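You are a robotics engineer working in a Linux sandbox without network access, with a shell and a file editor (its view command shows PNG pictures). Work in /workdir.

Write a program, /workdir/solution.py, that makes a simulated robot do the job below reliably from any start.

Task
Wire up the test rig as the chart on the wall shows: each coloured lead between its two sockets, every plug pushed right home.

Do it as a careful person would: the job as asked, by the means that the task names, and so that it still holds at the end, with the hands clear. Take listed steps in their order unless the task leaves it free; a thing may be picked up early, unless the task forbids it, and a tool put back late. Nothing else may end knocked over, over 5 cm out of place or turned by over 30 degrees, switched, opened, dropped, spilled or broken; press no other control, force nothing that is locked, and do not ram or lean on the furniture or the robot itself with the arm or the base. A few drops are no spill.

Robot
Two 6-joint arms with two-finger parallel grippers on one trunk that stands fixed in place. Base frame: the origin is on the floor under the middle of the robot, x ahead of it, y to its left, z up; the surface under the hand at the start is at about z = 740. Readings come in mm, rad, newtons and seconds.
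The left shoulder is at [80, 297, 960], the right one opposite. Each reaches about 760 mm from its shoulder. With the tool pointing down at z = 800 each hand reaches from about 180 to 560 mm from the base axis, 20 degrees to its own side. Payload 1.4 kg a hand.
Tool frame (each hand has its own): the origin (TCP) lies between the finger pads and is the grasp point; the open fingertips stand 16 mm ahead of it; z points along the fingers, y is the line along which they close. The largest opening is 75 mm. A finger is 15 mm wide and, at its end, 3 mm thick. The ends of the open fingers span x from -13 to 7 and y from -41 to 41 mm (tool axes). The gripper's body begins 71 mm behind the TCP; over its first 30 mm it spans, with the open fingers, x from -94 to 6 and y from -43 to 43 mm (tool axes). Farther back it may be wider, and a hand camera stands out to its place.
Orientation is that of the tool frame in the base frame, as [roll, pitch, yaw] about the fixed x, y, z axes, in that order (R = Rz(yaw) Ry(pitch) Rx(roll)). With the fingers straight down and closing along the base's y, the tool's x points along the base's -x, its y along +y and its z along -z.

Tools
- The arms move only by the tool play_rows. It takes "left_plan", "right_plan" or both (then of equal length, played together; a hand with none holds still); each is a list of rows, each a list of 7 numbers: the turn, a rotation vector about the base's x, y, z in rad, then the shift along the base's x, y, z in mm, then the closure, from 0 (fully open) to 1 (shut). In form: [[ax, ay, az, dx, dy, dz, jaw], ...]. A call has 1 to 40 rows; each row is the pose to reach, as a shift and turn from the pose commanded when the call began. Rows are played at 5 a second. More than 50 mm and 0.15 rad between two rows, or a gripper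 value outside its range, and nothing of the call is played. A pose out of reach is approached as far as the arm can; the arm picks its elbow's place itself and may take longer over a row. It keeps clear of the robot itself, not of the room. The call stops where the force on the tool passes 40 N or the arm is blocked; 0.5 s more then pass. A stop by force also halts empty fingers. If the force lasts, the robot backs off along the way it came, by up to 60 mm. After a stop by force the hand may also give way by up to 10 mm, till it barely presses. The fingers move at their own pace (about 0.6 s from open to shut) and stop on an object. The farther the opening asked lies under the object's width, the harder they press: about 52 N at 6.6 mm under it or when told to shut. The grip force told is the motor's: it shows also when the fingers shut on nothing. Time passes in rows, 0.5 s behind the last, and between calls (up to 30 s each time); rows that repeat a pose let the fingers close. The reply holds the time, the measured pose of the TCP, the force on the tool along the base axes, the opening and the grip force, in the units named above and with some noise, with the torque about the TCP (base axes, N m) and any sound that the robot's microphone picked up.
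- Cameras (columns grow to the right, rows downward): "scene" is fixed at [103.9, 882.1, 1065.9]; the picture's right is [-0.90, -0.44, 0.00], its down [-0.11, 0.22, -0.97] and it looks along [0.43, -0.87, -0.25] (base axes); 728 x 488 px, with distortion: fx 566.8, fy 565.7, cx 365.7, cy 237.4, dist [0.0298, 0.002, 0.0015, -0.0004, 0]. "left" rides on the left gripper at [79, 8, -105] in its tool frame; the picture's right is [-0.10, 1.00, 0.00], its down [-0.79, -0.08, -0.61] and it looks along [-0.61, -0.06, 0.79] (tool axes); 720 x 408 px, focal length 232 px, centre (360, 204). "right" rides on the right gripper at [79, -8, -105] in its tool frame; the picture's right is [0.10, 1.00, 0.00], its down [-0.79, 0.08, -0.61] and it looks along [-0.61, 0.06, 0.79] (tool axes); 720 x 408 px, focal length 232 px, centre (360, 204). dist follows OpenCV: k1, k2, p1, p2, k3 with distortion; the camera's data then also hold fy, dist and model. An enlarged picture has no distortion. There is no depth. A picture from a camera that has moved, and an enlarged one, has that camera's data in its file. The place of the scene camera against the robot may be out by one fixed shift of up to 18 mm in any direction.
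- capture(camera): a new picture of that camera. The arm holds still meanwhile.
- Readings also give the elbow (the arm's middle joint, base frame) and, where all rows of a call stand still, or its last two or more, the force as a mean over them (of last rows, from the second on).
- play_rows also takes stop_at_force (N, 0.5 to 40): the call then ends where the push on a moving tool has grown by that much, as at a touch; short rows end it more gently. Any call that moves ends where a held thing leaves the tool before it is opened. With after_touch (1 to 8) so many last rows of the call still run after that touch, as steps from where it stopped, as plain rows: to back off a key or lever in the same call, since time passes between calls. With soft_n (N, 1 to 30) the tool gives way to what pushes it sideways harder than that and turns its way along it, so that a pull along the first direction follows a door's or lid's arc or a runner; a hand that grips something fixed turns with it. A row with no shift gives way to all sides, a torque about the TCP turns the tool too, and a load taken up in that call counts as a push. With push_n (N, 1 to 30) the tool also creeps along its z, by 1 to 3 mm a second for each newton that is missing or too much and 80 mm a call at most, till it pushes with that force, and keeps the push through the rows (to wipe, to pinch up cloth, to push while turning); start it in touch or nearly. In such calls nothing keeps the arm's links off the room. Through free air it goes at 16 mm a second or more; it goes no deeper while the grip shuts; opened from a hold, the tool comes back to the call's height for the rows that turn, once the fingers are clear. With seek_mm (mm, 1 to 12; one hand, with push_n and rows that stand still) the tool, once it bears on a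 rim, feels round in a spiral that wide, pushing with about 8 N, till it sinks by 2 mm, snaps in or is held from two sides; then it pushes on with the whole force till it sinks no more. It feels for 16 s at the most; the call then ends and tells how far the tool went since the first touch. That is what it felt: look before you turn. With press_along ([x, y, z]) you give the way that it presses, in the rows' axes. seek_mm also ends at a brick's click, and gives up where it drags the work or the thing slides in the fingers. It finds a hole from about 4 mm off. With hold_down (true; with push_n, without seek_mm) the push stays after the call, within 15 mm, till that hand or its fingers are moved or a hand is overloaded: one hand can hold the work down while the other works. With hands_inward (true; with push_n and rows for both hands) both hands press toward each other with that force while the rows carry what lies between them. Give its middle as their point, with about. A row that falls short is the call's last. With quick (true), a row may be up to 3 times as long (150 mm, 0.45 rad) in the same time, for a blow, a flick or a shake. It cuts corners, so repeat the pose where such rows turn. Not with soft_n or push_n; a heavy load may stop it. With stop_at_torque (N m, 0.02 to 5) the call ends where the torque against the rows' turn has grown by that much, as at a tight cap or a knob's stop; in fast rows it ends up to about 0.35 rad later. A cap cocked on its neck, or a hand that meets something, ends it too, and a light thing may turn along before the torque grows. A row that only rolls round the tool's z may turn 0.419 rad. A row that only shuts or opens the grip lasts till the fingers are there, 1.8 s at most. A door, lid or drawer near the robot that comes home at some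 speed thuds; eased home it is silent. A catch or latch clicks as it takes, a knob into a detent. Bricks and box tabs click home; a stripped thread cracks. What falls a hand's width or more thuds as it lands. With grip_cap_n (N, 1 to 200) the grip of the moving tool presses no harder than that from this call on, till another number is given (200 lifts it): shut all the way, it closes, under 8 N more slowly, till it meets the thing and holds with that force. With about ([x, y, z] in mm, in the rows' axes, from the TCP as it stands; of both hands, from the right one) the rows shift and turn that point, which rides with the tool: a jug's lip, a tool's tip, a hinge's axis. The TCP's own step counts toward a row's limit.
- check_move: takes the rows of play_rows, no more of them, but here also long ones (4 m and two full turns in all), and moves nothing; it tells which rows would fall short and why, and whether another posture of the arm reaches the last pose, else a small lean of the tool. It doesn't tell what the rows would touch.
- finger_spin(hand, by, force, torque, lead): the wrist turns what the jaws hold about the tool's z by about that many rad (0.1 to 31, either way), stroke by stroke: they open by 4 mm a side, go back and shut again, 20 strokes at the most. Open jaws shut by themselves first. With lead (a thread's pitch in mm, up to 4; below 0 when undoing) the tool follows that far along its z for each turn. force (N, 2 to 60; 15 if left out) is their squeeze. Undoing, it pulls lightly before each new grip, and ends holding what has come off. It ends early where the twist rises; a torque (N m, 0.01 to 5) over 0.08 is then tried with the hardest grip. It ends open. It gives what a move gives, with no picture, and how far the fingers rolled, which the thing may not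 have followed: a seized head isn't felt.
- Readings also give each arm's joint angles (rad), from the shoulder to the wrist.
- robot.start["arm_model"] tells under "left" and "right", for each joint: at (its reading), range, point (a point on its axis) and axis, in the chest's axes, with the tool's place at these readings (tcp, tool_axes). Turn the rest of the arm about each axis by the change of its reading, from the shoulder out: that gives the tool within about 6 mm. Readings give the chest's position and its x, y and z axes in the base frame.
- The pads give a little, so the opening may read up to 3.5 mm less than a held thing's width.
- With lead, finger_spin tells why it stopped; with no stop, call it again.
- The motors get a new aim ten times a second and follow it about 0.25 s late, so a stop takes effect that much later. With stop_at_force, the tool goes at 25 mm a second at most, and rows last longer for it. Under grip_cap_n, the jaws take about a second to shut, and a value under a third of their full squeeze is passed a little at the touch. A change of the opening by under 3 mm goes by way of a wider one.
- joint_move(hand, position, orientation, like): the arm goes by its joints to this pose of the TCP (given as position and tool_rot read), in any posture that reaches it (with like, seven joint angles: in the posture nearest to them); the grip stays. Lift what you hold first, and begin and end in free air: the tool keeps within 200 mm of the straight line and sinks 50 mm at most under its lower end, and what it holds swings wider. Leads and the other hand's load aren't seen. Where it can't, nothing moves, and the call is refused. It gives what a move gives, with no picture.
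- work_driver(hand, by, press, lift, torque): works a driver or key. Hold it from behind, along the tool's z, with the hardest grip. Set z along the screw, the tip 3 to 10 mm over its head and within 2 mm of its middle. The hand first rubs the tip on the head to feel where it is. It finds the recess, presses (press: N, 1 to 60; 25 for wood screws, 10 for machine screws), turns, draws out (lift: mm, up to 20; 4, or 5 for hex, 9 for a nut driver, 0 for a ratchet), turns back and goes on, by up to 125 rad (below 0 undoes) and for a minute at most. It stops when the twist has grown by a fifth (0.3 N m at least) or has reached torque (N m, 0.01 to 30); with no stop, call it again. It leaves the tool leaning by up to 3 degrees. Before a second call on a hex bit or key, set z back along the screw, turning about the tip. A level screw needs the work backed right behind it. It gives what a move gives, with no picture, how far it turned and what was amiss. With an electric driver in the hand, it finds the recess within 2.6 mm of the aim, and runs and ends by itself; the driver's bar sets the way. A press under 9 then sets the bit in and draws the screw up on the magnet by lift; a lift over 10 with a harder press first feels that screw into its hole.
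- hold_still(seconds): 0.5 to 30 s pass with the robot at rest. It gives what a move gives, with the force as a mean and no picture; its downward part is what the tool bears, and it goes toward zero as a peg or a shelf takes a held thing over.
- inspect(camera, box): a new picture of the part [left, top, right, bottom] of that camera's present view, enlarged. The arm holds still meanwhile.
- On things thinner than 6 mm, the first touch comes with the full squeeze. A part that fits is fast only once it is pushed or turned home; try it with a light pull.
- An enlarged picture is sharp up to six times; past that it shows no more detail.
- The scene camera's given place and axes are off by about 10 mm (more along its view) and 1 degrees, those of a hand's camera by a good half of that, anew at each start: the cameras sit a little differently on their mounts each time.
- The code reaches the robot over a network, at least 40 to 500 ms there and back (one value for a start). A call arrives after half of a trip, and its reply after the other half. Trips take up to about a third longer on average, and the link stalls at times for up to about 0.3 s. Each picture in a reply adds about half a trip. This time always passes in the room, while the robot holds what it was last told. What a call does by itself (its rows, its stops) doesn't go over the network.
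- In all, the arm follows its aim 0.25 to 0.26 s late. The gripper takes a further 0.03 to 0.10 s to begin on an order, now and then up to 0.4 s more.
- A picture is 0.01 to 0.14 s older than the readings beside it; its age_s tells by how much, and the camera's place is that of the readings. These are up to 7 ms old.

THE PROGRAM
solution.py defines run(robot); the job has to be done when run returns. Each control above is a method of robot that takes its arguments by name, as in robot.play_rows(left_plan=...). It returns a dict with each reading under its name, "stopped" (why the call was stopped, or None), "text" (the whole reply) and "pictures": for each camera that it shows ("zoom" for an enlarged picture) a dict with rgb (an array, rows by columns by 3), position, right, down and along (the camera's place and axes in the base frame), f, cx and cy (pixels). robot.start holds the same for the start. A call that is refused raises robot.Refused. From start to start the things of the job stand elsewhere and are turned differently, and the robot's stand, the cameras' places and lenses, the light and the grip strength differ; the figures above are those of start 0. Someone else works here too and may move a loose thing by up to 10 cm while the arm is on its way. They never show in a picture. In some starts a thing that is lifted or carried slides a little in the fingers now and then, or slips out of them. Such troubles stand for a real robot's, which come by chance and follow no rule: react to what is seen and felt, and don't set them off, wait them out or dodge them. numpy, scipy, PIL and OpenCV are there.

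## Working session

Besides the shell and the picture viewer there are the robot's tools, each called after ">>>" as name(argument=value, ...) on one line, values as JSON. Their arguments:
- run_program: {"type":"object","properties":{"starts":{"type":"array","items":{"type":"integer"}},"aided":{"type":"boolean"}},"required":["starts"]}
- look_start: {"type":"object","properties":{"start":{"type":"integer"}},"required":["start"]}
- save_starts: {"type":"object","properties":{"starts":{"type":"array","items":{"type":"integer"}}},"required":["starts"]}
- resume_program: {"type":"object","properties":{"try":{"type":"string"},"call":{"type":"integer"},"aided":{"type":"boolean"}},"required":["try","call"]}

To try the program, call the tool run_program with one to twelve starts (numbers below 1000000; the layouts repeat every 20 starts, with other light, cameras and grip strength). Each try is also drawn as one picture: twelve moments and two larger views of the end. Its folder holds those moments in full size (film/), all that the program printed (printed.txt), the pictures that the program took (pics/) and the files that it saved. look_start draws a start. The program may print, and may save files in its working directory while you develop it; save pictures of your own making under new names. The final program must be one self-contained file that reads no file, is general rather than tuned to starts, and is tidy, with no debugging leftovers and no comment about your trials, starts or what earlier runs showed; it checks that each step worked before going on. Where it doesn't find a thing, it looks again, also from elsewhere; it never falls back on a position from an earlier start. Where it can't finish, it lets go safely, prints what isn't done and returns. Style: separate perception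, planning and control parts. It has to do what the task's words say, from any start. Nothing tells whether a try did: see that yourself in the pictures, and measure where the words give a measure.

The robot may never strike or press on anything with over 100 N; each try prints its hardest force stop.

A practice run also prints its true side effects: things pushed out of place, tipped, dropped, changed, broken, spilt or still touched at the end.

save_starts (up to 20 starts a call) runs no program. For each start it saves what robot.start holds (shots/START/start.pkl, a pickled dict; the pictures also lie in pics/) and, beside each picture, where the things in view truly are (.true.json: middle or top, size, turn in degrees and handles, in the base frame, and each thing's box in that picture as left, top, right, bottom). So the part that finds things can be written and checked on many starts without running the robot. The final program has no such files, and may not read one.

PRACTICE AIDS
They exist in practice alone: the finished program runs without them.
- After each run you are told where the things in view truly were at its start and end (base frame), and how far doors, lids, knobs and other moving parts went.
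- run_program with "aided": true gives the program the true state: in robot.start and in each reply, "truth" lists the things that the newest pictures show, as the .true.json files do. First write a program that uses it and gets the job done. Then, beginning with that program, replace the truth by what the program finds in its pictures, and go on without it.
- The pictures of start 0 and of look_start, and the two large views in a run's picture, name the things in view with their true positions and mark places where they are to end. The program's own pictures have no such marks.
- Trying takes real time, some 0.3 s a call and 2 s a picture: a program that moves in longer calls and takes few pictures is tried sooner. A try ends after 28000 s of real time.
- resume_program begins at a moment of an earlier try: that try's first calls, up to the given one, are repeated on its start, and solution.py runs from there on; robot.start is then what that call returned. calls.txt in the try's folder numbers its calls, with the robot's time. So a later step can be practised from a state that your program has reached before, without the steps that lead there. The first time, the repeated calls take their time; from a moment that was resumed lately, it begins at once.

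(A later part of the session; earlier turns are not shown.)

```bash
cd /workdir; cat src/b_rig.py src/c_hand.py; cat dev.py; cat stub.py; cat fin.py
```

```text
# ----------------------------------------------------------------------------------------------
# Perception: pictures and the rig
# ----------------------------------------------------------------------------------------------

@dataclass
class Sheet:
    """A flat grid of sample points: rows run along `down`, columns along `across`."""
    origin: np.ndarray
    down: np.ndarray
    across: np.ndarray
    shape: tuple

    def point(self, row, column):
        return self.origin + np.multiply.outer(row, self.down) + np.multiply.outer(column, self.across)

    def cell(self, points):
        offset = np.asarray(points) - self.origin
        return np.stack([offset @ axis / (axis @ axis) for axis in (self.down, self.across)], -1)


def front_sheet(left, right, top, bottom, step, x=0.0):
    """Part of an upright plane, as seen from the robot."""
    shape = round((top - bottom) / step) + 1, round((left - right) / step) + 1
    return Sheet(np.array([x, left, top]), -step * Z, -step * Y, shape)


class View:
    """A picture together with the pose of its camera."""

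    def __init__(self, picture, camera):
        self.rgb = np.asarray(picture["rgb"], np.float32)
        self.lens = np.array([[picture["f"], 0, picture["cx"] - 0.5],
                              [0, picture["f"], picture["cy"] - 0.5], [0, 0, 1]])
        self.camera = camera
        self.hidden = np.zeros(self.rgb.shape[:2], bool)

    @property
    def eye(self):
        return self.camera[:3, 3]

    def project(self, points, camera=None):
        camera = self.camera if camera is None else camera
        local = (np.asarray(points, float) - camera[:3, 3]) @ camera[:3, :3] @ self.lens.T
        return local[..., :2] / np.maximum(local[..., 2:], 1e-3)

    def ray(self, pixels):
        pixels = np.asarray(pixels, float)
        flat = (pixels - self.lens[:2, 2]) / self.lens[0, 0]
        return np.concatenate([flat, np.ones_like(flat[..., :1])], -1) @ self.camera[:3, :3].T

    def hit(self, pixels, axis, level):
        """Where the pixels' rays meet the plane on which that coordinate has that level."""
        ray = self.ray(pixels)
        return self.eye + ray * ((level - self.eye[axis]) / ray[..., axis])[..., None]

    def sample(self, pixels, image=None):
        """The colours at these pixels; NaN where the picture does not show them."""
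        image = self.rgb if image is None else image
        spots = np.clip(pixels, -9, 9999).astype(np.float32).reshape(-1, pixels.shape[-2], 2)
        values = cv2.remap(image, spots, None, cv2.INTER_LINEAR, borderMode=cv2.BORDER_REPLICATE)
        blind = cv2.remap(self.hidden.astype(np.uint8), spots, None, cv2.INTER_NEAREST, borderValue=1)
        values[blind > 0] = np.nan
        return values.reshape(pixels.shape[:-1] + image.shape[2:])

    def flatten(self, sheet):
        """The picture as it lies on a sheet."""
        return self.sample(self.project(sheet.point(*np.indices(sheet.shape))))


def peak(scores):
    """The place of the highest score, finer than a cell, and that score."""
    place = np.array(np.unravel_index(np.argmax(scores), scores.shape))
    best, fine = scores[tuple(place)], place.astype(float)
    for axis, step in enumerate(np.eye(scores.ndim, dtype=int)):
        if not 0 < place[axis] < scores.shape[axis] - 1:
            return fine, -1.0
        before, after = scores[tuple(place - step)], scores[tuple(place + step)]
        fine[axis] += 0.5 * (before - after) / min(before + after - 2 * best, -1e-9)
    return fine, float(best)


@dataclass
class Marks:
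    """Known points and where a picture shows them. Each counts along its `ways` (pixel axes)."""
    points: np.ndarray
    pixels: np.ndarray
    ways: np.ndarray

    @classmethod
    def spots(cls, points, pixels, spread):
        points, pixels = np.reshape(points, (-1, 3)), np.reshape(pixels, (-1, 2))
        return cls(points.repeat(2, 0), pixels.repeat(2, 0), np.tile(np.eye(2), (len(points), 1)) / spread)

    def __add__(self, other):
        return Marks(*(np.concatenate(pair) for pair in zip(vars(self).values(), vars(other).values())))

    def misses(self, view, camera=None):
        return ((view.project(self.points, camera) - self.pixels) * self.ways).sum(1)


def robust(misses):
    """Misses rescaled so that far-off ones count little in a least-squares fit."""
    return np.sign(misses) * np.sqrt(4 * np.log1p(misses ** 2 / 4))


def find_socket_row(view):
    """Find the row of sockets in a picture whose camera pose is known only in the base frame.

    Returns the marks of the sockets seen, or None.
    """
    light = np.log(view.rgb.max(2) + 15)
    dark = cv2.GaussianBlur(light, (0, 0), 5.5) - cv2.GaussianBlur(light, (0, 0), 2.8)
    rows, columns = np.nonzero((dark == cv2.dilate(dark, np.ones((7, 7)))) & (dark > 0.03) & ~view.hidden)
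    blobs = np.c_[columns, rows].astype(float)
    level = view.hit(blobs, 0, 540.0)[:, 2] - BENCH_Z
    blobs = blobs[(view.ray(blobs)[:, 0] > 0) & (level > -80) & (level < 150)]
    if len(blobs) < 8:
        return None
    empty = np.ones(light.shape, np.uint8)
    empty[blobs[:, 1].astype(int), blobs[:, 0].astype(int)] = 0
    nearness = np.exp(-cv2.distanceTransform(empty, cv2.DIST_L2, 5) ** 2 / 12)
    smooth = np.log(cv2.GaussianBlur(view.rgb, (0, 0), 1.5) + 10)
    leading = [np.clip(smooth[..., c] - np.delete(smooth, c, 2).max(2), -0.2, 0.2) * 10 for c in (2, 1, 0)]
    places = np.r_[SOCKETS[:, 1], [BOXES[box][0] for box in ("MOTOR", "END STOP", "MAGNET")]]
    first, second = (blobs[i.ravel()] for i in np.indices((len(blobs),) * 2))
    gap = first - second
    likely = (gap[:, 0] > 100) & (np.abs(gap[:, 1]) < 0.45 * gap[:, 0])
    first, second = first[likely], second[likely]
    if not len(first):
        return None
    best, found = 0.0, None
    for (i, j), depth_ratio in itertools.product([(3, 14), (5, 15), (6, 13), (9, 14), (3, 10)],
                                                 np.linspace(-0.4, 0.4, 17)):
        share = (places - places[j]) / (places[i] - places[j])
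        share = share * (1 + depth_ratio) / (1 + depth_ratio * share)
        pixels = second[:, None] + share[:, None] * (first - second)[:, None]
        u, v = (np.clip(np.rint(pixels[..., k]).astype(int), 0, light.shape[1 - k] - 1) for k in (0, 1))
        score = nearness[v[:, :16], u[:, :16]].sum(1) + sum(leading[k][v[:, 16 + k], u[:, 16 + k]] for k in range(3))
        if score.max() > best:
            best, found = score.max(), pixels[score.argmax(), :16]
    if best < 10:
        return None
    distance = np.linalg.norm(found[:, None] - blobs, axis=2)
    seen = distance.min(1) < 4
    return Marks.spots(SOCKETS[seen], blobs[distance.argmin(1)[seen]], 1.0)


def ring_marks(view, reach=4.0, step=0.25):
    """The middles of the sockets' rings."""
    size = round((RING_RADIUS + 2) / step)
    radius = np.hypot(*(np.indices((2 * size + 1,) * 2) - size)) * step
    outside = (radius > RING_RADIUS) * (radius < RING_RADIUS + 2)
    inside = (radius < RING_RADIUS) * (radius > RING_RADIUS - 2)
    kernel = (outside / outside.sum() - inside / inside.sum()).astype(np.float32)
    half = size * step + reach
    points, pixels = [], []
    for socket in SOCKETS:
        sheet = front_sheet(socket[1] + half, socket[1] - half, socket[2] + half, socket[2] - half, step)
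        patch = view.flatten(sheet)
        if np.isnan(patch).any():
            continue
        contrast = np.linalg.norm([cv2.matchTemplate(patch[..., c].copy(), kernel, cv2.TM_CCORR) for c in range(3)],
                                  axis=0)
        place, score = peak(contrast)
        if score > 0.15 * patch.mean():
            points.append(socket)
            pixels.append(view.project(sheet.point(*(place + size))))
    return Marks.spots(points, pixels, 0.15 * np.sqrt(view.lens[0, 0] / 232))


def edge_marks(view, reach=3.0, step=0.25):
    """Points on the outlines of the boxes' fronts."""
    points, normals = [], []
    for middle, width, height, _ in BOXES.values():
        for side in (-1, 1):
            for z in np.arange(10, height - 5, 9):
                points.append([EDGE_DEPTH, middle + side * width / 2, z])
                normals.append(Y)
        for y in np.arange(8, width - 5, 15):
            points += [[EDGE_DEPTH, middle - width / 2 + y, z] for z in (FOOT, height)]
            normals += [Z, Z]
    points, normals = np.array(points, float), np.array(normals)
    offsets = np.arange(-reach, reach + step, step)
    along = np.cross(normals, X)
    profiles = sum(view.sample(view.project((points + shift * along)[:, None] + offsets[:, None] * normals[:, None]))
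                   for shift in (-2, -1, 0, 1, 2))
    slopes = np.linalg.norm(ndimage.gaussian_filter1d(np.log(profiles / 5 + 20), 2, axis=1, order=1), axis=2)
    keep, found = [], []
    for i, slope in enumerate(slopes):
        if np.isfinite(slope).all():
            place, score = peak(slope)
            if score > 0.01:
                keep.append(i)
                found.append(points[i] + normals[i] * (place[0] * step - reach))
    points, found = points[keep], np.reshape(found, (-1, 3))
    tangent = unit(view.project(points + along[keep]) - view.project(points))
    return Marks(points, view.project(found), tangent[:, ::-1] * [1, -1] / (0.8 * view.lens[0, 0] / 232))


class Panel:
    """The print on the boxes' fronts, remembered in order to find the rig in later pictures."""

    STEP = 0.5

    def __init__(self):
        self.patches = {}                        # (y, z) -> (pixels per mm, half width, half height, picture)

    @staticmethod
    def places():
        """(y, z, half width, half height) of the rings and labels."""
        for _, y, z in SOCKETS:
            yield y, z, 9.0, 9.0
            yield y, z + 17.0, 13.0, 7.5
        for middle, _, _, _ in BOXES.values():
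            for shift in (-14.0, 14.0):
                yield middle + shift, 15.0, 14.0, 7.5

    @staticmethod
    def grey(patch):
        return patch @ np.float32([0.3, 0.5, 0.2])

    def learn(self, view):
        """Keep each patch from the picture that shows it best."""
        for y, z, wide, high in self.places():
            patch = view.flatten(front_sheet(y + wide, y - wide, z + high, z - high, self.STEP))
            detail = np.linalg.norm(np.diff(view.project([[0, y, z], [0, y, z + 1]]), axis=0))
            if np.isfinite(patch).all() and detail > self.patches.get((y, z), (0,))[0]:
                self.patches[y, z] = detail, wide, high, self.grey(patch)

    def marks(self, view, reach):
        """Where the picture shows the patches, searched for within reach of where they should be."""
        points, pixels = [], []
        for (y, z), (learnt, wide, high, patch) in self.patches.items():
            sheet = front_sheet(y + wide + reach, y - wide - reach, z + high + reach, z - high - reach, self.STEP)
            middle = view.project([[0, y, z], [0, y, z + 1]])
            detail = np.linalg.norm(middle[1] - middle[0])
            if np.isnan(view.sample(middle)).any() or not 0.3 < detail < 30:
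                continue
            seen = self.grey(view.flatten(sheet))
            blind = np.isnan(seen)
            seen[blind] = np.nanmean(seen)
            soft = 0.3 / self.STEP
            seen = cv2.GaussianBlur(seen, (0, 0), np.hypot(soft, 0.7 / learnt / self.STEP))
            known = cv2.GaussianBlur(patch, (0, 0), np.hypot(soft, 0.7 / detail / self.STEP))
            place, score = peak(cv2.matchTemplate(seen, known, cv2.TM_CCOEFF_NORMED))
            row, column = np.rint(place).astype(int)
            if score > 0.85 and blind[row:row + patch.shape[0], column:column + patch.shape[1]].mean() < 0.03:
                points.append([0, y, z])
                pixels.append(view.project(sheet.point(*(place + (np.array(patch.shape) - 1) / 2))))
        return Marks.spots(points, pixels, 0.25 * np.sqrt(view.lens[0, 0] / 232))


# ----------------------------------------------------------------------------------------------
# Perception: where a hand really is
# ----------------------------------------------------------------------------------------------

FULL_OPENING = 75.0
FINGERTIP = np.array([7.0, 1.5, 16.0])           # a fingertip's rear corner; y counts from the pad
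FINGER_PARTS = [                                 # convex parts of a finger; y counts from the pad
    [(7, 0, 16), (7, 3, 16), (-7, 0, 16), (-7, 3, 16), (7, 12, -22), (7, 0, -22), (-40, 0, -22), (-40, 7, -22)],
    [(7, 9, -10), (7, 0, -10), (-28, 0, -10), (7, 0, -66), (7, 30, -66), (-60, 0, -45), (-40, 32, -50),
     (-94, 0, -66), (-94, 30, -66)],
]
PALM = [(x, y, z) for x in (-94, 12) for y in (-50, 50) for z in (-66, -95)]


def finger_parts(opening):
    """The convex parts of both fingers, in the tool frame."""
    return [(np.array(part, float) + Y * opening / 2) * [1, side, 1] for side in (-1, 1) for part in FINGER_PARTS]


def cover(view, parts, margin):
    """The pixels that these convex parts cover, widened by a margin in pixels."""
    mask = np.zeros(view.hidden.shape, np.uint8)
    for part in parts:
        cv2.fillConvexPoly(mask, cv2.convexHull(np.clip(view.project(part), -2e4, 2e4).astype(np.int32)), 1)
    size = 2 * round(margin) + 1
    return cv2.dilate(mask, np.ones((size, size))) > 0


def fingertip_marks(views):
    """The tips of the open fingers, from pictures before different backgrounds (tool frame)."""
    view = views[0]
    tips = (FINGERTIP + Y * FULL_OPENING / 2) * [[1, -1, 1], [1, 1, 1]]
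    expected = view.project(tips)
    across = unit(expected[1] - expected[0])
    upward = np.array([across[1], -across[0]])
    scale = np.linalg.norm(expected[1] - expected[0]) / np.linalg.norm(tips[1] - tips[0])
    light = np.max([cv2.GaussianBlur(v.rgb.max(2), (0, 0), 0.7) for v in views], axis=0)
    dark = (light < (np.percentile(light, 6) + np.percentile(light, 70)) / 2).astype(np.uint8)
    dark = cv2.morphologyEx(dark, cv2.MORPH_OPEN, cv2.getStructuringElement(cv2.MORPH_ELLIPSE, (7, 7)))
    count, labels, _, middles = cv2.connectedComponentsWithStats(dark)
    fingers = [i for i in range(1, count) if labels[-1].tolist().count(i) > 10 * scale]
    if len(fingers) != 2:
        return None
    found = []
    for i in sorted(fingers, key=lambda i: middles[i, 0]):
        pixels = np.argwhere(labels == i)[:, ::-1]
        height = pixels @ upward
        top = pixels[height > height.max() - 1.2 * scale]
        if np.ptp(top @ across) > 5.5 * scale:
            return None
        found.append(across * (top @ across).mean() + upward * height.max())
    if abs(unit(found[1] - found[0]) @ upward) > 0.04:
        return None
    return Marks.spots(tips, found, 0.7)


class Chain:
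    """An arm's kinematics as its readings tell them, in the base frame."""

    JOINTS = [0, 1, 3, 4, 5, 6]

    def __init__(self, start, side):
        model = start["arm_model"][side]
        self.home, self.limits, points, axes = (np.array(model[key], float)[self.JOINTS]
                                                for key in ("at", "range", "point", "axis"))
        self.points, self.axes = points + start["chest position"], unit(axes)
        self.tool = pose(Rotation.from_matrix(np.transpose(model["tool_axes"])).as_matrix(),
                         np.add(model["tcp"], start["chest position"]))

    def forward(self, joints):
        """The tool's pose and its Jacobian."""
        moved, axes, points = np.eye(4), [], []
        for point, axis, angle in zip(self.points, self.axes, joints - self.home):
            axes.append(moved[:3, :3] @ axis)
            points.append(apply(moved, point))
            rotation = turn(axis * angle)
            moved = moved @ pose(rotation, point - rotation @ point)
        tool = moved @ self.tool
        return tool, np.c_[np.cross(axes, tool[:3, 3] - points), axes].T

    def solve(self, goal, joints):
        """The joint angles near these that reach the goal, or None."""
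        joints = np.array(joints, float)
        for _ in range(40):
            tool, jacobian = self.forward(joints)
            step = np.linalg.lstsq(jacobian, difference(goal, tool), rcond=None)[0]
            size = np.abs(step).max()
            joints += step * min(1.0, 0.3 / max(size, 1e-9))
            if size < 1e-5:
                return joints
        return None

    def slack(self, joints):
        """The least distance of a joint from its limits."""
        return min((joints - self.limits[:, 0]).min(), (self.limits[:, 1] - joints).min())


class Calibration:
    """A running estimate of how an arm's readings relate to the rig (an iterated Kalman filter).

    Its state: the rig's place in the base frame (x, y, z, yaw), the camera's error on its mount,
    the joints' zero errors, and their play, which changes whenever they move.
    """

    RIG, MOUNT, ZERO, PLAY = slice(0, 4), slice(4, 10), slice(10, 16), slice(16, 22)
    PLAY_SPREAD = np.radians([0.2, 0.1, 0.1, 0.15, 0.2, 0.2])
    SPREAD = np.r_[100, 200, 4, 0.1, 12, 12, 12, 0.012, 0.012, 0.012, 0.01, 0.015, 0.025, 0.04, 0.04, 0.04, PLAY_SPREAD]

    def __init__(self, chain, mount):
        self.chain, self.given_mount = chain, mount
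        self.state = np.r_[540.0, 150.0, BENCH_Z, np.zeros(19)]
        self.covariance = np.diag(self.SPREAD ** 2)
        self.joints = chain.home

    def rig(self, state=None):
        x, y, z, yaw = (self.state if state is None else state)[self.RIG]
        return pose(turn(Z * yaw), (x, y, z))

    def mount(self, state=None):
        return nudged(self.given_mount, (self.state if state is None else state)[self.MOUNT])

    def tool(self, joints, state=None):
        state = self.state if state is None else state
        return inverse(self.rig(state)) @ self.chain.forward(joints + state[self.ZERO] + state[self.PLAY])[0]

    def camera(self, joints, state=None):
        return self.tool(joints, state) @ self.mount(state)

    def joints_for(self, tool, near):
        """The readings at which the tool really has this pose, or None."""
        error = self.state[self.ZERO] + self.state[self.PLAY]
        joints = self.chain.solve(self.rig() @ tool, near + error)
        return None if joints is None else joints - error

    def moved_to(self, joints):
        kept = np.ones(len(self.state))
        kept[self.PLAY] = np.exp(-np.abs(joints - self.joints).max() / 0.5)
        self.state = self.state * kept
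        self.covariance = self.covariance * np.outer(kept, kept) + np.diag((1 - kept ** 2) * self.SPREAD ** 2)
        self.joints = joints

    def fitted(self, misses):
        """State and covariance once the measurement misses(state) has been taken in."""
        root = np.linalg.cholesky(self.covariance)
        step = np.zeros(len(self.state))
        for _ in range(6):
            now = misses(self.state + root @ step)
            slopes = np.array([misses(self.state + root @ (step + 1e-4 * way)) - now
                               for way in np.eye(len(step))]).T * 1e4
            for scale in (30.0, 10.0, 4.0, 2.0, 2.0, 2.0):
                change = np.zeros(len(step)) if scale == 30.0 else change
                weights = 1 / (1 + ((now + slopes @ change) / scale) ** 2) if scale < 30 else np.ones(len(now))
                normal = (slopes.T * weights) @ slopes + np.eye(len(step))
                change = np.linalg.solve(normal, -(slopes.T * weights) @ now - step)
            step += change
            if np.abs(slopes @ change).max() < 0.3:
                break
        return self.state + root @ step, root @ np.linalg.inv(normal) @ root.T

    def take_fingertips(self, view, marks):
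        self.state, self.covariance = self.fitted(lambda state: marks.misses(view, self.mount(state)))

    def take_rig(self, view, marks, keep=True):
        """Take in what a picture shows of the rig, and put its camera right."""
        state, covariance = self.fitted(lambda state: marks.misses(view, self.camera(self.joints, state)))
        view.camera = self.camera(self.joints, state)
        if keep:
            self.state, self.covariance = state, covariance


"""development wrapper: logs a trace, saves views and checkpoints"""
import sys,time,pickle,traceback,functools,io
sys.path.insert(0,'/workdir')
import numpy as np, main
from main import *
from devlib import Log,keep,restore
np.set_printoptions(precision=1,suppress=True,linewidth=200)
class Dev:
    def __init__(s,robot,offset=0):
        s.robot=Log(robot);s.robot.n=offset;s.views=[];s.stack=[];s.f=open('trace.txt','w');s.ck=0;s.t0=time.time();s.npic=0
        d=s
        def wrap_(cls,name,after=None,before=None,show=True):
            f=getattr(cls,name)
            @functools.wraps(f)
            def g(*a,**k):
                d.stack.append(name)
                if before: before(*a,**k)
                try: r=f(*a,**k)
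                except Trouble as e:
                    if not getattr(e,'said',0): d.say('TROUBLE',e);e.said=1
                    raise
                finally: d.stack.pop()
                if after: after(r,*a,**k)
                return r
            setattr(cls,name,g)
        s.wrap=wrap_
        def snapped(v,arm,box=None):
            d.views.append(dict(n=d.robot.n,view=v,stack=tuple(d.stack),side=arm.side,zoom=box is not None,arm=arm,tool=arm.tool,opening=arm.opening,info=dict(d.info),truth=d.robot.last.get('truth'),k=d.npic,rig=arm.calibration.rig(),mount=arm.calibration.mount()));d.npic+=1
            for e in d.views[-5:-4]: e['view']=d.slim(e['view'])
        s.info={};s.limit=offset+1200
        wrap_(Arm,'snap',snapped)
        def played(r,arm,*a,**k):
            if d.robot.n>d.limit: raise RuntimeError('call limit')
            if not r: d.say('STOP',d.stack[-2:],(d.robot.last['stopped'] or d.robot.last['text'])[:110])
            snd=[l for l in d.robot.last['text'].split('\n') if 'heard' in l.lower() and l.strip()!='heard: snap']
            if snd: d.say('SOUND',snd)
        wrap_(Arm,'play',played)
        def rel(arm,point): return apply(arm.tool,point)-[0,SOCKETS[d.info['socket'],1],42]
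        def pushed(r,arm,poses,forces,point): d.say(' push %.0f'%max(forces,key=abs),d.pre,'->',rel(arm,point),'w',arm.opening,'SNAP' if 'snap' in d.robot.last['text'] else '')
        def prepush(arm,poses,forces,point): d.pre=rel(arm,point)
        wrap_(Arm,'push',pushed,prepush)
        def moved(r,arm,goal,way):
            if d.stack[-1:]==['settle']: d.res.append(round(float(np.linalg.norm(np.cross(difference(goal,arm.tool)[:3],way))),1))
        d.res=[]
        wrap_(Arm,'approach',moved)
        def settled(r,*a,**k):
            if len(d.res)>1: d.say('  settle',d.res)
            d.res=[]
        wrap_(Arm,'settle',settled)
        def desc(f): return '(%.0f %.0f %.1f) yaw %.0f pitch %.0f'%(*f[:3,3],np.degrees(np.arctan2(f[1,0],f[0,0])),np.degrees(np.arcsin(f[2,0])))
        def preex(job,arm,plug): d.info=dict(colour=plug.colour)
        wrap_(Job,'examine',lambda r,job,arm,plug:r is None and d.say('EXAMINE none',plug.colour,desc(plug.frame),[desc(p.frame) for p in job.bench.lying[plug.colour]]),preex)
        def spaced(r,views,flat): d.info['fit']=r;d.views[-1]['info']['fit']=r;d.views[-3]['info']['fit']=r;d.views[-1]['info']['flat']=flat;d.share=r[1]
        wrap_(main,'plug_in_space',spaced);d.share=0
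        def picked(r,job,arm,plug,hold):
            if not job.load: return d.say('BLOCKED',plug.colour,desc(plug.frame),'share %.2f'%d.share,'w',r,d.aside)
            d.info['held']=job.load.held;d.say('PICK',arm.side,plug.colour,desc(plug.frame),'share %.2f'%d.share,'held',(difference(job.load.held,inverse(hold))*[1,1,1,57,57,57])[[0,2,4]],'w',arm.opening,d.aside)
        def straddled(r,job,arm,plug,hold,opening):
            if r is None or opening<20: d.say('STRADDLE',opening,'fail' if r is None else 'ok',d.aside,d.sunk)
        def sunk(r,job,arm,goal): d.sunk='sunk %s'%difference(arm.tool,goal)[:3];d.aside+=' end %.1f'%apply(inverse(goal)@arm.tool,FINGERTIP*Z)[1]
        d.aside='';wrap_(Job,'sink',sunk);wrap_(Job,'straddle',straddled)
        wrap_(Job,'pick',picked);wrap_(Job,'draw_out',lambda r,job,plug:d.say('DRAWN',plug.colour,desc(plug.frame)))
        wrap_(Arm,'grip',lambda r,arm,o:o==IDLE_OPENING and d.stack[-1:]!=['draw_out'] and arm.squeeze>=1 and d.say('PINCH',arm.opening,arm.squeeze))
        wrap_(Job,'lift_out',None,lambda job,c:len(job.open_sockets(c))==1 and (d.say('LIFT',c),d.info.update(socket=[k for k in job.wiring[c] if k in job.plugged][0])))
        wrap_(main,'lifting_way',lambda r,*a:d.say(' way',desc(r[0]),[w[:3,3] for w in r[1]]))
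        wrap_(Job,'insert',None,lambda job,arm,socket:d.info.update(socket=socket))
        wrap_(Job,'inspect',lambda r,job,c,s:d.say('INSPECT',s,'gap %.1f roll %.0f q %.2f c %.2f'%(d.seat[0],np.degrees(d.seat[1]),d.seat[2],d.cs)),lambda job,c,s:d.info.update(socket=s))
        wrap_(main,'colour_share',lambda r,*a:setattr(d,'cs',r))
        def behind(r,v,like,frame,axis,*a):
            if axis[1]: d.views[-1]['info'].update(plug=frame,behind=r);d.aside='aside %.1f hand %.1f'%((inverse(frame)@r)[1,3],apply(inverse(r)@d.views[-1]['arm'].tool,FINGERTIP*Z)[1])
        wrap_(main,'slid_to_fit',behind)
        wrap_(main,'seated_plug',lambda r,*a:setattr(d,'seat',r))
        wrap_(main,'held_plug',lambda r,v,f:d.say(' INSERT',d.info['socket'],'roll %.0f'%np.degrees(np.arcsin(f[2,1])),'seen dz %.1f pitch %.0f'%(apply(inverse(f)@r,PIN_TIP)[2],np.degrees(np.arcsin((inverse(f)@r)[2,0])))))
        wrap_(Job,'lay_down',lambda r,job,arm,spot:d.say(' LAID',desc(spot)))
        def keep_(job,name):
            class P(pickle.Pickler):
                def persistent_id(s,o): return 'robot' if o is d.robot else None
            job.__dict__.pop("prepare",None)
            with open(name+'.ck','wb') as f: P(f).dump(job)
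        wrap_(Job,'next_lead',None,lambda job,left:(keep_(job,f'ck{d.robot.n}'),setattr(d,'nsch',0)))
        wrap_(Job,'check_all',None,lambda job:keep_(job,f'ck{d.robot.n}'))
        def sched(S,job,colours):
            d.nsch+=1
            if d.nsch==2: d.say('PLAN %.1f'%S.cost,' '.join((str({k:int(v) for k,v in S.moves[c].items()}) if c in S.moves else '')+c for c in S.order),{c[:3]:[int(y) for y in v] for c,v in S.lying.items()})
        wrap_(Job,'schedule',sched)
        wrap_(Job,'prepare',lambda r,job:d.say('RIG',job.arms[0].calibration.state[:4]*[1,1,1,57],job.arms[1].calibration.state[:4]*[1,1,1,57]))
        for n in 'overview read_wiring look look_down push_home search feel'.split():
            wrap_(Job,n)
        for n in ('locate','locate_by_shape'):
            wrap_(main,n,lambda r,*a,n=n,**k:r or d.say(' ',n,'FAILED',d.stack[-2:]))
    def slim(s,v):
        return dict(camera=v.camera,lens=v.lens,hidden=np.packbits(v.hidden)) if not isinstance(v,dict) else v
    def say(s,*a): print(s.robot.n,'%.0fs'%s.robot.last['time_s'],*a,file=s.f,flush=True)
    def finish(s):
        for e in s.views: e['view']=s.slim(e['view']);e.pop('arm')
        pickle.dump(s.views,open('views.pkl','wb'));s.robot.save();s.say('END real %.0f'%(time.time()-s.t0))
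def resync(job,run,call):
    L=pickle.load(open(run+'/log.pkl','rb'))
    for arm in job.arms:
        side=arm.side
        def tool(r): return pose(Rotation.from_euler('xyz',r[side+'_tool_rot']).as_matrix(),r[side+'_position'])
        cmd=tool(L[0]['r'])
        for e in L[1:call+1]:
            p=e['kw'].get(side+'_plan')
            if p: cmd=tool(e['r']) if e['r']['stopped'] else nudged(cmd,np.roll(p[-1][:6],3));job.busy=arm;arm.jaw=p[-1][6]
        arm.command=cmd;arm.read(arm.robot.start)
    job.bench.doubts={c:[] for c in COLOURS}
def go(robot,body=None,ck=None,offset=0):
    d=Dev(robot,offset)
    try:
        job=Job(d.robot) if ck is None else restore(ck,d.robot)
        if ck: job.prepare=lambda:None;job.setbacks=0
        body(job,d) if body else job.run()
    except Exception: d.say(traceback.format_exc());print(traceback.format_exc()[-600:])
    finally: d.finish()
import sys; sys.path.insert(0,'/workdir')
import dev
def run(robot): dev.go(robot)
"""fin.py RUNS... -> v/m.png: for each run the last close-ups of the sockets with yellow and blue plugs"""
import sys,glob,os,json,cv2,numpy as np
from vw import grid
ims=[]
for run in sys.argv[1:]:
    F=sorted(glob.glob('runs/'+run+'/pics/*zoom.png'),key=lambda f:int(os.path.basename(f).split('_')[0]))[-14:]
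    ys=[json.load(open(f[:-3]+'json'))['position'][1] for f in F]
    if ys[0]<ys[-1]: F=F[::-1]
    for k in(6,8,12):
        im=np.ascontiguousarray(cv2.imread(F[k])[::-1,::-1,::-1][40:380,60:660])
        cv2.putText(im,run[-3:],(4,30),0,1,(0,0,0),5);cv2.putText(im,run[-3:],(4,30),0,1,(255,255,0),2);ims.append(im)
grid(ims,6,'v/m.png',0.55)
```

```bash
cd /workdir; cat src/h_arm.py src/g_plan.py src/f_chart.py
```

```text
# ----------------------------------------------------------------------------------------------
# Control: one arm
# ----------------------------------------------------------------------------------------------

def given_camera(picture):
    axes = np.transpose([picture["right"], picture["down"], picture["along"]])
    return pose(Rotation.from_matrix(axes).as_matrix(), picture["position"])


def eased_line(stops, pace):
    """Poses along straight lines through the stops, at most `pace` apart and closer near the ends."""
    steps = [difference(b, a) for a, b in zip(stops, stops[1:])]
    lengths = np.cumsum([0] + [max(np.linalg.norm(s[:3]), 330 * np.linalg.norm(s[3:]), 1e-3) for s in steps])
    left, poses = 0.0, []
    while left < lengths[-1]:
        place = lengths[-1] - left
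        i = min(np.searchsorted(lengths, place), len(steps)) - 1
        poses.append(nudged(stops[i], steps[i] * (place - lengths[i]) / (lengths[i + 1] - lengths[i])))
        left += min(pace, 3.0 + 0.8 * left, 10.0 + 0.4 * place)
    return poses[::-1]


class Friction:
    """How far each joint's command has to lead for the joint to move: bias + band * direction."""

    def __init__(self):
        self.state = np.c_[np.zeros(6), np.radians([0.4, 1.2, 1.2, 0.9, 0.7, 0.9])]
        self.covariance = np.tile(np.diag(np.radians([0.5, 0.3]) ** 2), (6, 1, 1))

    def lead(self, direction):
        return self.state[:, 0] + self.state[:, 1] * direction

    def forget(self, bias, band):
        self.covariance[:, 0, 0] += bias ** 2
        self.covariance[:, 1, 1] += band ** 2

    def learn(self, direction, lead):
        for j in np.flatnonzero(np.abs(direction) == 1):
            seen = np.array([1.0, direction[j]])
            gain = self.covariance[j] @ seen / (seen @ self.covariance[j] @ seen + np.radians(0.07) ** 2)
            self.state[j] += gain * (lead[j] - self.state[j] @ seen)
            self.covariance[j] -= np.outer(gain, seen @ self.covariance[j])
        self.state = np.clip(self.state, (-0.08, 0.002), (0.08, 0.06))


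class Arm:
    """Moves a hand to poses in the rig frame, and takes its pictures."""

    STIFFNESS = np.array([80.0, 80.0, 80.0, 10.0, 10.0, 10.0]) * 1000      # N mm per rad
    MOST_LAG = 0.12                                                        # rad; more means an outside force
    CAMERA_MIDDLE = np.array([95.0, 0.0, -125.0])                          # in the tool frame
    STAND_FRONT, STAND_TOP = 188.0, 888.0        # base x and z; the camera has to stay before or above them

    def __init__(self, robot, side):
        self.robot, self.side = robot, side
        self.outward = 1 if side == "left" else -1
        self.chain = Chain(robot.start, side)
        self.friction = Friction()
        self.command, self.command_known = self.read(robot.start), True
        self.jaw, self.heard_snap = 0.0, False
        self.whole_picture = robot.start["pictures"][side]
        self.calibration = Calibration(self.chain, inverse(self.command) @ given_camera(self.whole_picture))

    def ask(self, control, **arguments):
        try:
            return control(**arguments)
        except self.robot.Refused as refusal:
            raise Trouble(f"the robot refuses: {refusal}") from refusal

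    def read(self, reply):
        """Take in a reply's readings; returns the tool's pose as read."""
        def reading(name):
            return np.array(reply[f"{self.side}_{name}"], float)

        tool = pose(Rotation.from_euler("xyz", reading("tool_rot")).as_matrix(), reading("position"))
        coarse = reading("joint angles")[Chain.JOINTS]
        fine = self.chain.solve(tool, coarse)
        self.joints = coarse if fine is None or np.abs(fine - coarse).max() > 0.1 else fine
        self.opening, self.squeeze = float(reading("grip_width")), float(reading("gripper_force"))
        return tool

    @property
    def tool(self):
        return self.calibration.tool(self.joints)

    def from_base(self, tool):
        return inverse(self.calibration.rig()) @ tool

    def reaches(self, *goals):
        """Whether the hand can work at all these poses."""
        joints = self.chain.home
        for goal in goals:
            joints = self.calibration.joints_for(goal, joints)
            if joints is None or self.chain.slack(joints) < 0.08 or joints[2] < 0.8:
                return False
            x, _, z = apply(self.chain.forward(joints)[0], self.CAMERA_MIDDLE)
            if x < self.STAND_FRONT and z < self.STAND_TOP:
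                return False
        return True

    def snap(self, box=None):
        """A picture from the hand's camera, placed as well as the calibration can tell."""
        if box is None:
            picture = self.ask(self.robot.capture, camera=self.side)["pictures"][self.side]
        else:
            picture = self.ask(self.robot.inspect, camera=self.side, box=[round(v) for v in box])["pictures"]["zoom"]
        self.calibration.moved_to(self.joints)
        view = View(picture, self.calibration.mount())
        view.hidden = cover(view, finger_parts(self.opening) + [PALM], picture["f"] / 100)
        view.camera = self.calibration.camera(self.joints)
        return view

    def zoom(self, points, width):
        """An enlarged picture, so many pixels wide or more, of where these points should be."""
        view = View(self.whole_picture, self.calibration.camera(self.joints))
        size, pixels = np.array(view.rgb.shape[1::-1]), view.project(np.reshape(points, (-1, 3)))
        half = size / 2 * min(1.0, max(width / size[0], *np.ptp(pixels, axis=0) / size))
        middle = np.clip((pixels.min(0) + pixels.max(0)) / 2, half, size - half)
        return self.snap([*middle - half, *middle + half])

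    def joint_path(self, poses):
        path = [self.joints]
        for goal in poses:
            joints = self.calibration.joints_for(goal, path[-1])
            if joints is not None and self.chain.slack(joints) > 0:
                path.append(joints)
            elif goal is poses[-1]:
                raise Trouble(f"the {self.side} arm does not reach {goal[:3, 3].round()}")
        return path[1:]

    def lead(self, path):
        """The aims that make the joints follow a path despite friction, and their last directions."""
        direction, before, aims = np.zeros(6), self.joints, []
        for joints in path:
            turning = np.abs(joints - before) > 2e-4
            direction = np.where(turning, np.sign(joints - before), direction)
            before = np.where(turning, joints, before)
            aims.append(joints + self.friction.lead(direction))
        return aims, direction

    def play(self, aims, opening=None):
        """Send the joints' aims as rows. Returns whether all of them were played."""
        self.jaw = self.jaw if opening is None else max(0.0, 1 - opening / FULL_OPENING)
        poses = [self.command]
        for aim in np.clip(aims, *(self.chain.limits + (0.01, -0.01)).T):
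            last = poses[-1]
            step = difference(self.chain.forward(aim)[0], last)
            parts = int(max(np.linalg.norm(step[:3]) / 49, np.linalg.norm(step[3:]) / 0.147)) + 1
            poses += [nudged(last, step * (k + 1) / parts) for k in range(parts)]
        for first in range(1, len(poses), 40):
            batch = poses[first:first + 40]
            rows = [[*np.roll(difference(goal, self.command), 3).tolist(), float(self.jaw)] for goal in batch]
            reply = self.ask(self.robot.play_rows, **{f"{self.side}_plan": rows})
            self.command, tool = batch[-1], self.read(reply)
            self.heard_snap |= "snap" in reply["text"]
            if reply["stopped"] or "out of reach" in reply["text"]:
                self.command, self.command_known = tool, False
                return False
        return True

    def follow(self, path, opening=None, touching=False):
        """Take the joints along a path, and learn their friction from where they come to rest."""
        aims, direction = self.lead(path)
        travel = np.abs(path[-1] - self.joints).max()
        if not self.play(aims + aims[-1:], opening):
            raise Trouble(f"the {self.side} arm was stopped on its way")
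        self.friction.forget(0.0005 + 0.008 * min(travel, 0.5), 0.0005)
        if touching:
            return
        if not self.command_known:
            self.command = self.chain.forward(self.joints + self.friction.lead(direction))[0]
            self.command_known = True
            self.friction.forget(0.004, 0.0)
        elif np.abs(aims[-1] - self.joints).max() < self.MOST_LAG:
            self.friction.learn(direction, aims[-1] - self.joints)
        else:
            raise Trouble(f"something holds the {self.side} hand back")

    def move(self, *goals, pace=40.0, **options):
        """Go through the goals along straight lines, `pace` mm a row, and end gently."""
        self.follow(self.joint_path(eased_line([self.tool, *goals], pace)), **options)

    def approach(self, goal, way):
        """Come to a goal with a run-up along `way`.

        Each joint then bears on the same side of its friction and its play as when the hand goes on.
        """
        end, beyond = (self.joint_path([place])[0] for place in (goal, shifted(goal, 8 * way)))
        run_up = np.sign(beyond - end) * np.maximum(np.abs(beyond - end), 0.012)
        self.friction.forget(0.0015, 0.0005)
        self.follow([end - share * run_up for share in (0.7, 1, 1, 1, 0.8, 0.6, 0.4, 0.25, 0.1, 0)])

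    def settle(self, goal, way, point, tolerance):
        """Approach a goal, and again until a point that rides with the tool is on the right line."""
        friction, misses = copy.deepcopy(self.friction), []
        for _ in range(4):
            self.approach(goal, way)
            misses.append(np.linalg.norm(np.cross(apply(self.tool, point) - apply(goal, point), way)))
            if misses[-1] < tolerance:
                return
        if min(misses) > 3.5:
            self.friction = friction
            raise Trouble(f"something holds the {self.side} hand back")

    def push(self, poses, forces, point):
        """Follow the poses, one a row, while a point that rides with the tool pushes along x.

        Each joint's aim leads by what its share of the force bends it, so the wrist keeps its angle.
        """
        path = self.joint_path(poses)
        aims, _ = self.lead(path)
        for aim, joints, force in zip(aims, path, forces):
            tool, jacobian = self.chain.forward(joints)
            along = force * self.calibration.rig()[:3, 0]
            aim += jacobian.T @ np.r_[along, np.cross(tool[:3, :3] @ point, along)] / self.STIFFNESS
        return self.play(aims)

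    def grip(self, opening):
        """Open or shut the fingers, with the joints at ease."""
        self.play([self.joints + self.friction.lead(0)] * 3, opening)


# ----------------------------------------------------------------------------------------------
# Planning: poses and holds
# ----------------------------------------------------------------------------------------------

FINGERS_DOWN = np.diag([-1.0, 1.0, -1.0])
TILTS = np.radians([40.0, 32.0, 24.0])           # the fingers lean forward, so the palm clears the boxes
IDLE_OPENING, TIGHT_OPENING, RELEASE_OPENING, PICK_OPENING = 3.0, 16.0, 20.0, 24.0
PLUG_WIDTHS = 9.0, 12.8                          # what the opening may read with a plug in the grip
HOVER_HEIGHT, TRAVEL_HEIGHT = 21.0, 115.0        # above a grasp; above the bench
PIN_TIP = X * (BODY[0] + PIN_LENGTH)
CAMERA_HOUSING = [(x, y, z) for x in (60, 105) for y in (-30, 30) for z in (-90, -130)]


def hand_pose(position, yaw, tilt):
    """A tool pose whose fingers point down, tilted forward and then turned about the vertical."""
    return pose(turn(Z * yaw) @ turn(-Y * tilt) @ FINGERS_DOWN, position)


def at_height(matrix, height):
    return shifted(matrix, Z * (height - matrix[2, 3]))


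def grasp(tilt, reverse=False):
    """The tool's pose in a plug's frame, with the fingertips level with the plug's underside."""
    back = 7.0 + FINGERTIP[2] * np.sin(tilt)
    height = FINGERTIP[2] * np.cos(tilt) + FINGERTIP[0] * abs(np.sin(tilt)) + 0.8 - BODY[2]
    return level_frame((0, 0, 0), np.pi * reverse) @ hand_pose((-back, 0, height), 0, tilt)


def hand_points(opening):
    corners = [np.array(part, float) for part in finger_parts(opening) + [PALM, CAMERA_HOUSING]]
    return np.concatenate([((2 * part + part[:, None]) / 3).reshape(-1, 3) for part in corners])


def clear_of_rig(tool, plugged=(), opening=PICK_OPENING):
    """Whether the hand keeps clear of the bench, the boxes with their knobs and these sockets' plugs."""
    x, y, z = apply(tool, hand_points(opening)).T
    hits = z < -3
    for middle, width, top, _ in BOXES.values():
        hits |= (np.abs(y - middle) < width / 2 + 5) & (((x > -5) & (z < top + 5)) | ((x > 10) & (z < 110)))
    for socket in plugged:
        hits |= (x > -30) & (np.abs(y - SOCKETS[socket, 1]) < 7) & (np.abs(z - SOCKET_HEIGHT) < 7)
    return not hits.any()


def within_reach(arm, goal):
    """The goal, moved toward the arm's own side and away from its shoulder as far as need be."""
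    for shift in sorted(itertools.product(range(0, 121, 30), range(0, 400, 20)), key=np.linalg.norm):
        moved = shifted(goal, [shift[0], shift[1] * arm.outward, 0])
        if arm.reaches(moved) and clear_of_rig(moved):
            return moved
    raise Trouble(f"the {arm.side} arm does not get near {goal[:3, 3].round()}")


def side_view(arm, plug):
    """A tool pose from which the camera sees a plug's flank, and the rig behind it."""
    x, y, _ = plug.place

    def worth(goal):
        sight = unit((plug.place - (goal @ arm.calibration.mount())[:3, 3]) * [1, 1, 0])
        return abs(sight @ plug.frame[:3, 1]) - 0.002 * abs(goal[1, 3] - y)

    return max((within_reach(arm, hand_pose((min(x - 10, -60), y + aside, 90), 0, np.radians(25)))
                for aside in (-90, -50, 0, 50, 90)), key=worth)


def can_pick(arm, frame, hold, plugged):
    tool = frame @ hold
    return clear_of_rig(tool, plugged) and arm.reaches(tool, at_height(tool, TRAVEL_HEIGHT))


def seat_for(arm, socket, hold, plugged):
    """The frame in which an arm can push a plug home, or None. Rolling the plug lengthens its reach."""
    for spare, roll in itertools.product((25.0, 0.0), np.radians([0, 10, 20, 30])):
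        seat = in_socket(socket, 0.0, -arm.outward * roll)
        tool = seat @ hold
        beyond = shifted(tool, -spare * arm.outward * Y)
        if (clear_of_rig(tool, set(plugged) - {socket}, RELEASE_OPENING)
                and arm.reaches(shifted(beyond, 10 * X), at_height(shifted(beyond, -30 * X), TRAVEL_HEIGHT))):
            return seat
    return None


def strain(arm, place):
    """How far an arm has to reach across, to prefer the nearer arm."""
    return np.maximum(0.0, 100.0 - arm.outward * apply(arm.calibration.rig(), place)[..., 1])


# ----------------------------------------------------------------------------------------------
# Planning: errands
# ----------------------------------------------------------------------------------------------

LEAD_LENGTH = 450.0
LOOP_MARGIN = 25.0                               # a plug has to lie this far beside a finished lead


@dataclass
class Errand:
    """An arm takes a plug with a hold and brings it to a socket, or else to a spot on the bench."""
    arm: object
    hold: np.ndarray
    socket: int = None
    spot: np.ndarray = None


def clearance(y, loops):
    """How far this y lies beside the loops that hang between these pairs of sockets."""
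    gaps = [np.maximum(SOCKETS[pair, 1].min() - y, y - SOCKETS[pair, 1].max()) for pair in loops]
    return np.min(gaps + [np.full(np.shape(y), np.inf)], axis=0)


def first_end(plugs, sockets):
    """Which plug to bring to which socket: it should draw its cable out, not cross it or pull it taut."""
    middle = np.mean([plug.place[1] for plug in plugs])

    def cost(pair):
        way = SOCKETS[pair[1], 1] - pair[0].place[1]
        away = way * (np.sign(pair[0].place[1] - middle) or np.sign(way))
        return max(80 - away, away - 180, 0) + 0.1 * abs(way)

    return min(itertools.product(plugs, sockets), key=cost)


def direct_errand(arms, frame, socket, plugged):
    """How one arm can bring a plug to the socket, or None."""
    for hold in map(grasp, TILTS):
        able = [arm for arm in arms
                if can_pick(arm, frame, hold, plugged) and seat_for(arm, socket, hold, plugged) is not None]
        if able:
            arm = min(able, key=lambda arm: strain(arm, frame[:3, 3]) + strain(arm, SOCKETS[socket]))
            return Errand(arm, hold, socket)
    return None


def free_spots(arm, start, y, loops, bench):
    """Frames on the bench near this y for a plug that an arm brings from the y `start`, the best first."""
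    spots = np.array([level_frame((x, y + aside, BODY[2]), yaw) for x in np.arange(-80, -201, -20)
                      for aside in np.arange(-300, 301, 10) for yaw in np.radians([0, -25, 25, -50, 50, -90, 90])
                      if y + aside < BENCH.origin[1] - 35])
    xs, ys, yaws = spots[:, 0, 3], spots[:, 1, 3], np.arctan2(spots[:, 1, 0], spots[:, 0, 0])
    trailing = np.clip((ys - start) / 400, -0.5, 0.5)
    costs = (500 * bench.clutter(spots) + 40 * np.abs(yaws - trailing) + np.abs(ys - y) + 0.3 * np.abs(xs + 100)
             + 10 * np.clip(LOOP_MARGIN + 6 - clearance(ys, loops), 0, 30)
             + 3 * np.maximum(strain(arm, spots[:, :3, 3]) - 220, 0))
    return spots[np.argsort(costs)]


def laying_errand(arms, plug, y, loops, bench, plugged, serves=lambda spot: True):
    """How an arm can lay a plug down on a free spot near this y that serves the purpose, or None."""
    holds = [grasp(tilt, reverse) for reverse in (False, True) for tilt in np.radians([40, 25, 10, -5])]
    takes = [(arm, hold) for hold in holds
             for arm in sorted(arms, key=lambda arm: strain(arm, plug.place) + strain(arm, Y * y))
             if can_pick(arm, plug.frame, hold, plugged)]
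    second_best = None
    for arm, hold in takes[:3]:
        for spot in free_spots(arm, plug.place[1], y, loops, bench)[:250]:
            if can_pick(arm, spot, hold, plugged):
                if serves(spot):
                    return Errand(arm, hold, spot=spot)
                second_best = second_best or Errand(arm, hold, spot=spot)
    return second_best


def lifting_way(arm, start, y, loops, bench):
    """How to lift a lead clear by its plug at the y `start`, and lower its other plug near this y.

    Returns the spot for that plug and the tool's poses: the highest, at touching down, and drawing back.
    """
    for spot in free_spots(arm, start, y, loops, bench):
        x, y, _ = spot[:3, 3]
        way = [hand_pose((x + 100, y, LEAD_LENGTH + above), 0, np.radians(85)) for above in (90, 0)]
        if arm.reaches(*way):
            return spot, way + [within_reach(arm, hand_pose((x - 70, (y + start) / 2, 230), 0, TILTS[0]))]
    raise Trouble(f"the {arm.side} arm can't lift the lead")


def cable_hold(arms, plug, bench, plugged):
    """For a plug that can't be grasped: an arm, its tool pose on the cable and a pull to a freer place."""
    flat = level_frame((*plug.place[:2], BODY[2]), plug.yaw)
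    left, right = (bench.clutter(flat[None], range(-30, 15, 3), side * np.arange(10, 28, 2)) for side in (1, -1))
    pull = 45 * unit(flat[:3, 1] * (1 if left < right else -1) - X * (0.7 if plug.place[0] > -100 else 0))
    spots = np.array([flat @ pose(position=-X * back) for back in (18, 26, 34)])
    crowding = bench.clutter(spots, range(-10, 2, 2), (-12, -10, -8, 8, 10, 12)) + [0, 0.03, 0.1]
    for spot, reverse, tilt, arm in itertools.product(
            spots[np.argsort(crowding)], (False, True), np.radians([25, 10, -5]),
            sorted(arms, key=lambda arm: strain(arm, plug.place))):
        if all(can_pick(arm, end, grasp(tilt, reverse), plugged) for end in (spot, shifted(spot, pull))):
            return arm, spot @ grasp(tilt, reverse), pull
    raise Trouble(f"no arm can take the {plug.colour} plug")


def socket_errand(arms, plug, socket, loops, bench, plugged):
    """The next errand on a plug's way to its socket, or None."""
    def direct(frame):
        return direct_errand(arms, frame, socket, plugged)

    return direct(plug.frame) or laying_errand(arms, plug, SOCKETS[socket, 1], loops, bench, plugged, direct)


# ----------------------------------------------------------------------------------------------
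# Planning: the order of the leads
# ----------------------------------------------------------------------------------------------

class Schedule:
    """An order of work in which no finished lead comes to hang over plugs that are still to be taken.

    Leads that would be in the way are laid aside first. Only the places along the bench count here.
    """

    BERTHS = np.arange(-520.0, 296.0, 5.0)       # where the middle of a lead may be laid
    PLUGS = np.array([-21.0, 21.0])              # its plugs then lie to either side
    PICK_REACH, PUSH_REACH = 115.0, 170.0        # how far an arm works beyond the robot's middle

    def __init__(self, wiring, lying, robot_y):
        """lying: the plugs' ys for each lead that is left to do."""
        self.wiring, self.lying, self.robot_y = wiring, lying, robot_y
        self.middles = {colour: np.mean(ys) for colour, ys in lying.items()}
        self.homes = {colour: SOCKETS[pair, 1].mean() for colour, pair in wiring.items()}
        self.finished = [colour for colour in wiring if colour not in lying]
        self.shade = {colour: clearance(self.BERTHS, [pair]) < LOOP_MARGIN + self.PLUGS[1] + 3
                      for colour, pair in wiring.items()}
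        self.cost = np.inf
        for order in itertools.permutations(lying):
            self.consider(order)

    def drag(self, start, end):
        """The cost of carrying a plug so far that it drags the other one after it."""
        return np.abs(end - start) / 1000 + (np.maximum(np.abs(end - start) - 180, 0) / 80) ** 2

    def one_arm(self, start, end, reach):
        start, end = start - self.robot_y, end - self.robot_y
        return ((start > -self.PICK_REACH) & (end > -reach)) | ((start < self.PICK_REACH) & (end < reach))

    def wiring_cost(self, colour, y, shaded):
        """A hand-over by way of the bench costs more where finished leads hang over it."""
        ends = SOCKETS[self.wiring[colour], 1]
        room = (~shaded & (np.abs(self.BERTHS - self.robot_y) < self.PICK_REACH)).any()
        return (np.minimum(*(self.drag(y, end) for end in ends))
                + sum(~self.one_arm(y, end, self.PUSH_REACH) for end in ends) * (1.2 if room else 5.0))

    @staticmethod
    def crossings(start, end, ys):
        """The cost of carrying a lead over the loose leads at these ys, which it may take along."""
        return sum(0.9 * ((start - y) * (end - y) < 0) for y in ys)

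    def consider(self, order):
        """Play an order through, and keep it if it is the best so far."""
        shades = np.cumsum([np.zeros(len(self.BERTHS))] + [self.shade[c] for c in self.finished + list(order)], 0)
        shaded = dict(zip(order, shades[len(self.finished):] > 0))
        ys, middles, cost, moves = dict(self.lying), dict(self.middles), 0.0, {}
        for i, colour in enumerate(order):
            in_way = [c for c in order[i + 1:] if clearance(ys[c], [self.wiring[colour]]).min() < LOOP_MARGIN]
            staying = [middles[c] for c in order[i:] if c not in in_way]
            for other in in_way:
                start = middles[other]
                neighbours = np.concatenate([ys[c] for c in order[i:] if c != other])
                barred = (shaded[other] | ~self.one_arm(start, self.BERTHS, self.PICK_REACH)
                          | (np.abs(self.BERTHS - neighbours[:, None]) < self.PLUGS[1] + 30).any(0))
                now = np.where(barred, np.inf, 2 + self.drag(start, self.BERTHS)
                               + self.crossings(start, self.BERTHS, staying))
                later = self.wiring_cost(other, self.BERTHS, shaded[other]) + sum(
                    self.crossings(middles[c], self.homes[c], [self.BERTHS]) for c in order[i:order.index(other)])
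                best = np.argmin(now + later)
                cost += min(now[best], 12.0)
                if now[best] < 12:
                    middles[other] = moves.setdefault(colour, {})[other] = self.BERTHS[best]
                    ys[other] = middles[other] + self.PLUGS
            cost += (self.wiring_cost(colour, middles[colour], shaded[colour])
                     + self.crossings(middles[colour], self.homes[colour], [middles[c] for c in order[i + 1:]]))
            if cost >= self.cost:
                return
        self.cost, self.order, self.moves = cost, order, moves

    def first_moves(self):
        """The leads to lay aside before the first is wired, and their ys. The foremost on its way goes first."""
        def behind(move):
            start = self.middles[move[0]]
            return start * np.sign(start - move[1])

        return sorted(self.moves.get(self.order[0], {}).items(), key=behind)


# ----------------------------------------------------------------------------------------------
# Perception: the chart
# ----------------------------------------------------------------------------------------------

WALL = front_sheet(320.0, -460.0, 500.0, 200.0, 1.0, x=140.0)
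INK_HUES = {"red": 355.0, "orange": 24.0, "yellow": 50.0, "green": 140.0, "blue": 218.0}


def chart_dots(chart):
    """Row and column of the dots that stand for the sockets, in the rig's order, or None."""
    radius = np.hypot(*(np.indices((15, 15)) - 7))
    ring, disc = (radius > 5) & (radius < 7), radius < 3.5
    light = np.log(chart.mean(2) + 20)
    contrast = cv2.filter2D(np.nan_to_num(light, nan=np.nanmean(light)), -1, ring / ring.sum() - disc / disc.sum())
    near = cv2.dilate(np.minimum(contrast, 0.15), np.ones((5, 7)))
    box_numbers = [number for number, box in enumerate(BOXES.values()) for _ in box[3]]
    places = np.arange(len(SOCKETS)) + box_numbers
    best, dots = 0.0, None
    for pitch, slope in itertools.product(np.arange(21.0, 27.0, 0.15), np.arange(-0.04, 0.041, 0.005)):
        offsets = np.rint(np.outer(places * pitch, [slope, 1])).astype(int)
        offsets -= offsets.min(0)
        rows, columns = near.shape - offsets.max(0)
        score = sum(near[r:r + rows, c:c + columns] for r, c in offsets)
        score += 0.1 * sum(contrast[r:r + rows, c:c + columns] for r, c in offsets)
        if score.max() > best:
            best, dots = score.max(), offsets + np.unravel_index(score.argmax(), score.shape)
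    if dots is None or dots.min() < 12 or (near[tuple(dots.T)] > 0.08).sum() < len(dots) - 2:
        return None
    return np.array([dot - 3 + np.unravel_index(contrast[dot[0] - 3:dot[0] + 4, dot[1] - 3:dot[1] + 4].argmax(), (7, 7))
                     for dot in dots])


def ink(profile):
    """The colour of the wire in the middle of a profile across it, or None if there is none."""
    paper = np.median(np.r_[profile[:4], profile[-4:]], axis=0)
    wire = profile[len(profile) // 2 - 3:len(profile) // 2 + 4].mean(0) / paper
    if np.ptp(wire) > 0.1:
        hue = cv2.cvtColor(np.float32([[wire]]), cv2.COLOR_RGB2HSV)[0, 0, 0]
        return min(INK_HUES, key=lambda name: abs(wrap(np.radians(hue - INK_HUES[name]))))
    return "black" if wire.mean() < 0.72 else "white" if wire.mean() < 0.955 else None


def read_chart(view):
    """For each lead's colour, the numbers of its two sockets; None if the chart can't be read."""
    chart = view.flatten(WALL)
    dots = chart_dots(chart) if np.isfinite(chart).any() else None
    if dots is None:
        return None
    wiring = {}
    for socket, (row, column) in enumerate(dots):
        patch = chart[row + 17:row + 22, column - 11:column + 12]
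        if patch.shape[:2] != (5, 23) or np.isnan(patch).any():
            return None
        wiring.setdefault(ink(patch.mean(0)), []).append(socket)
    wiring.pop(None, None)
    return wiring if all(len(wiring.get(colour, ())) == 2 for colour in COLOURS) else None
```

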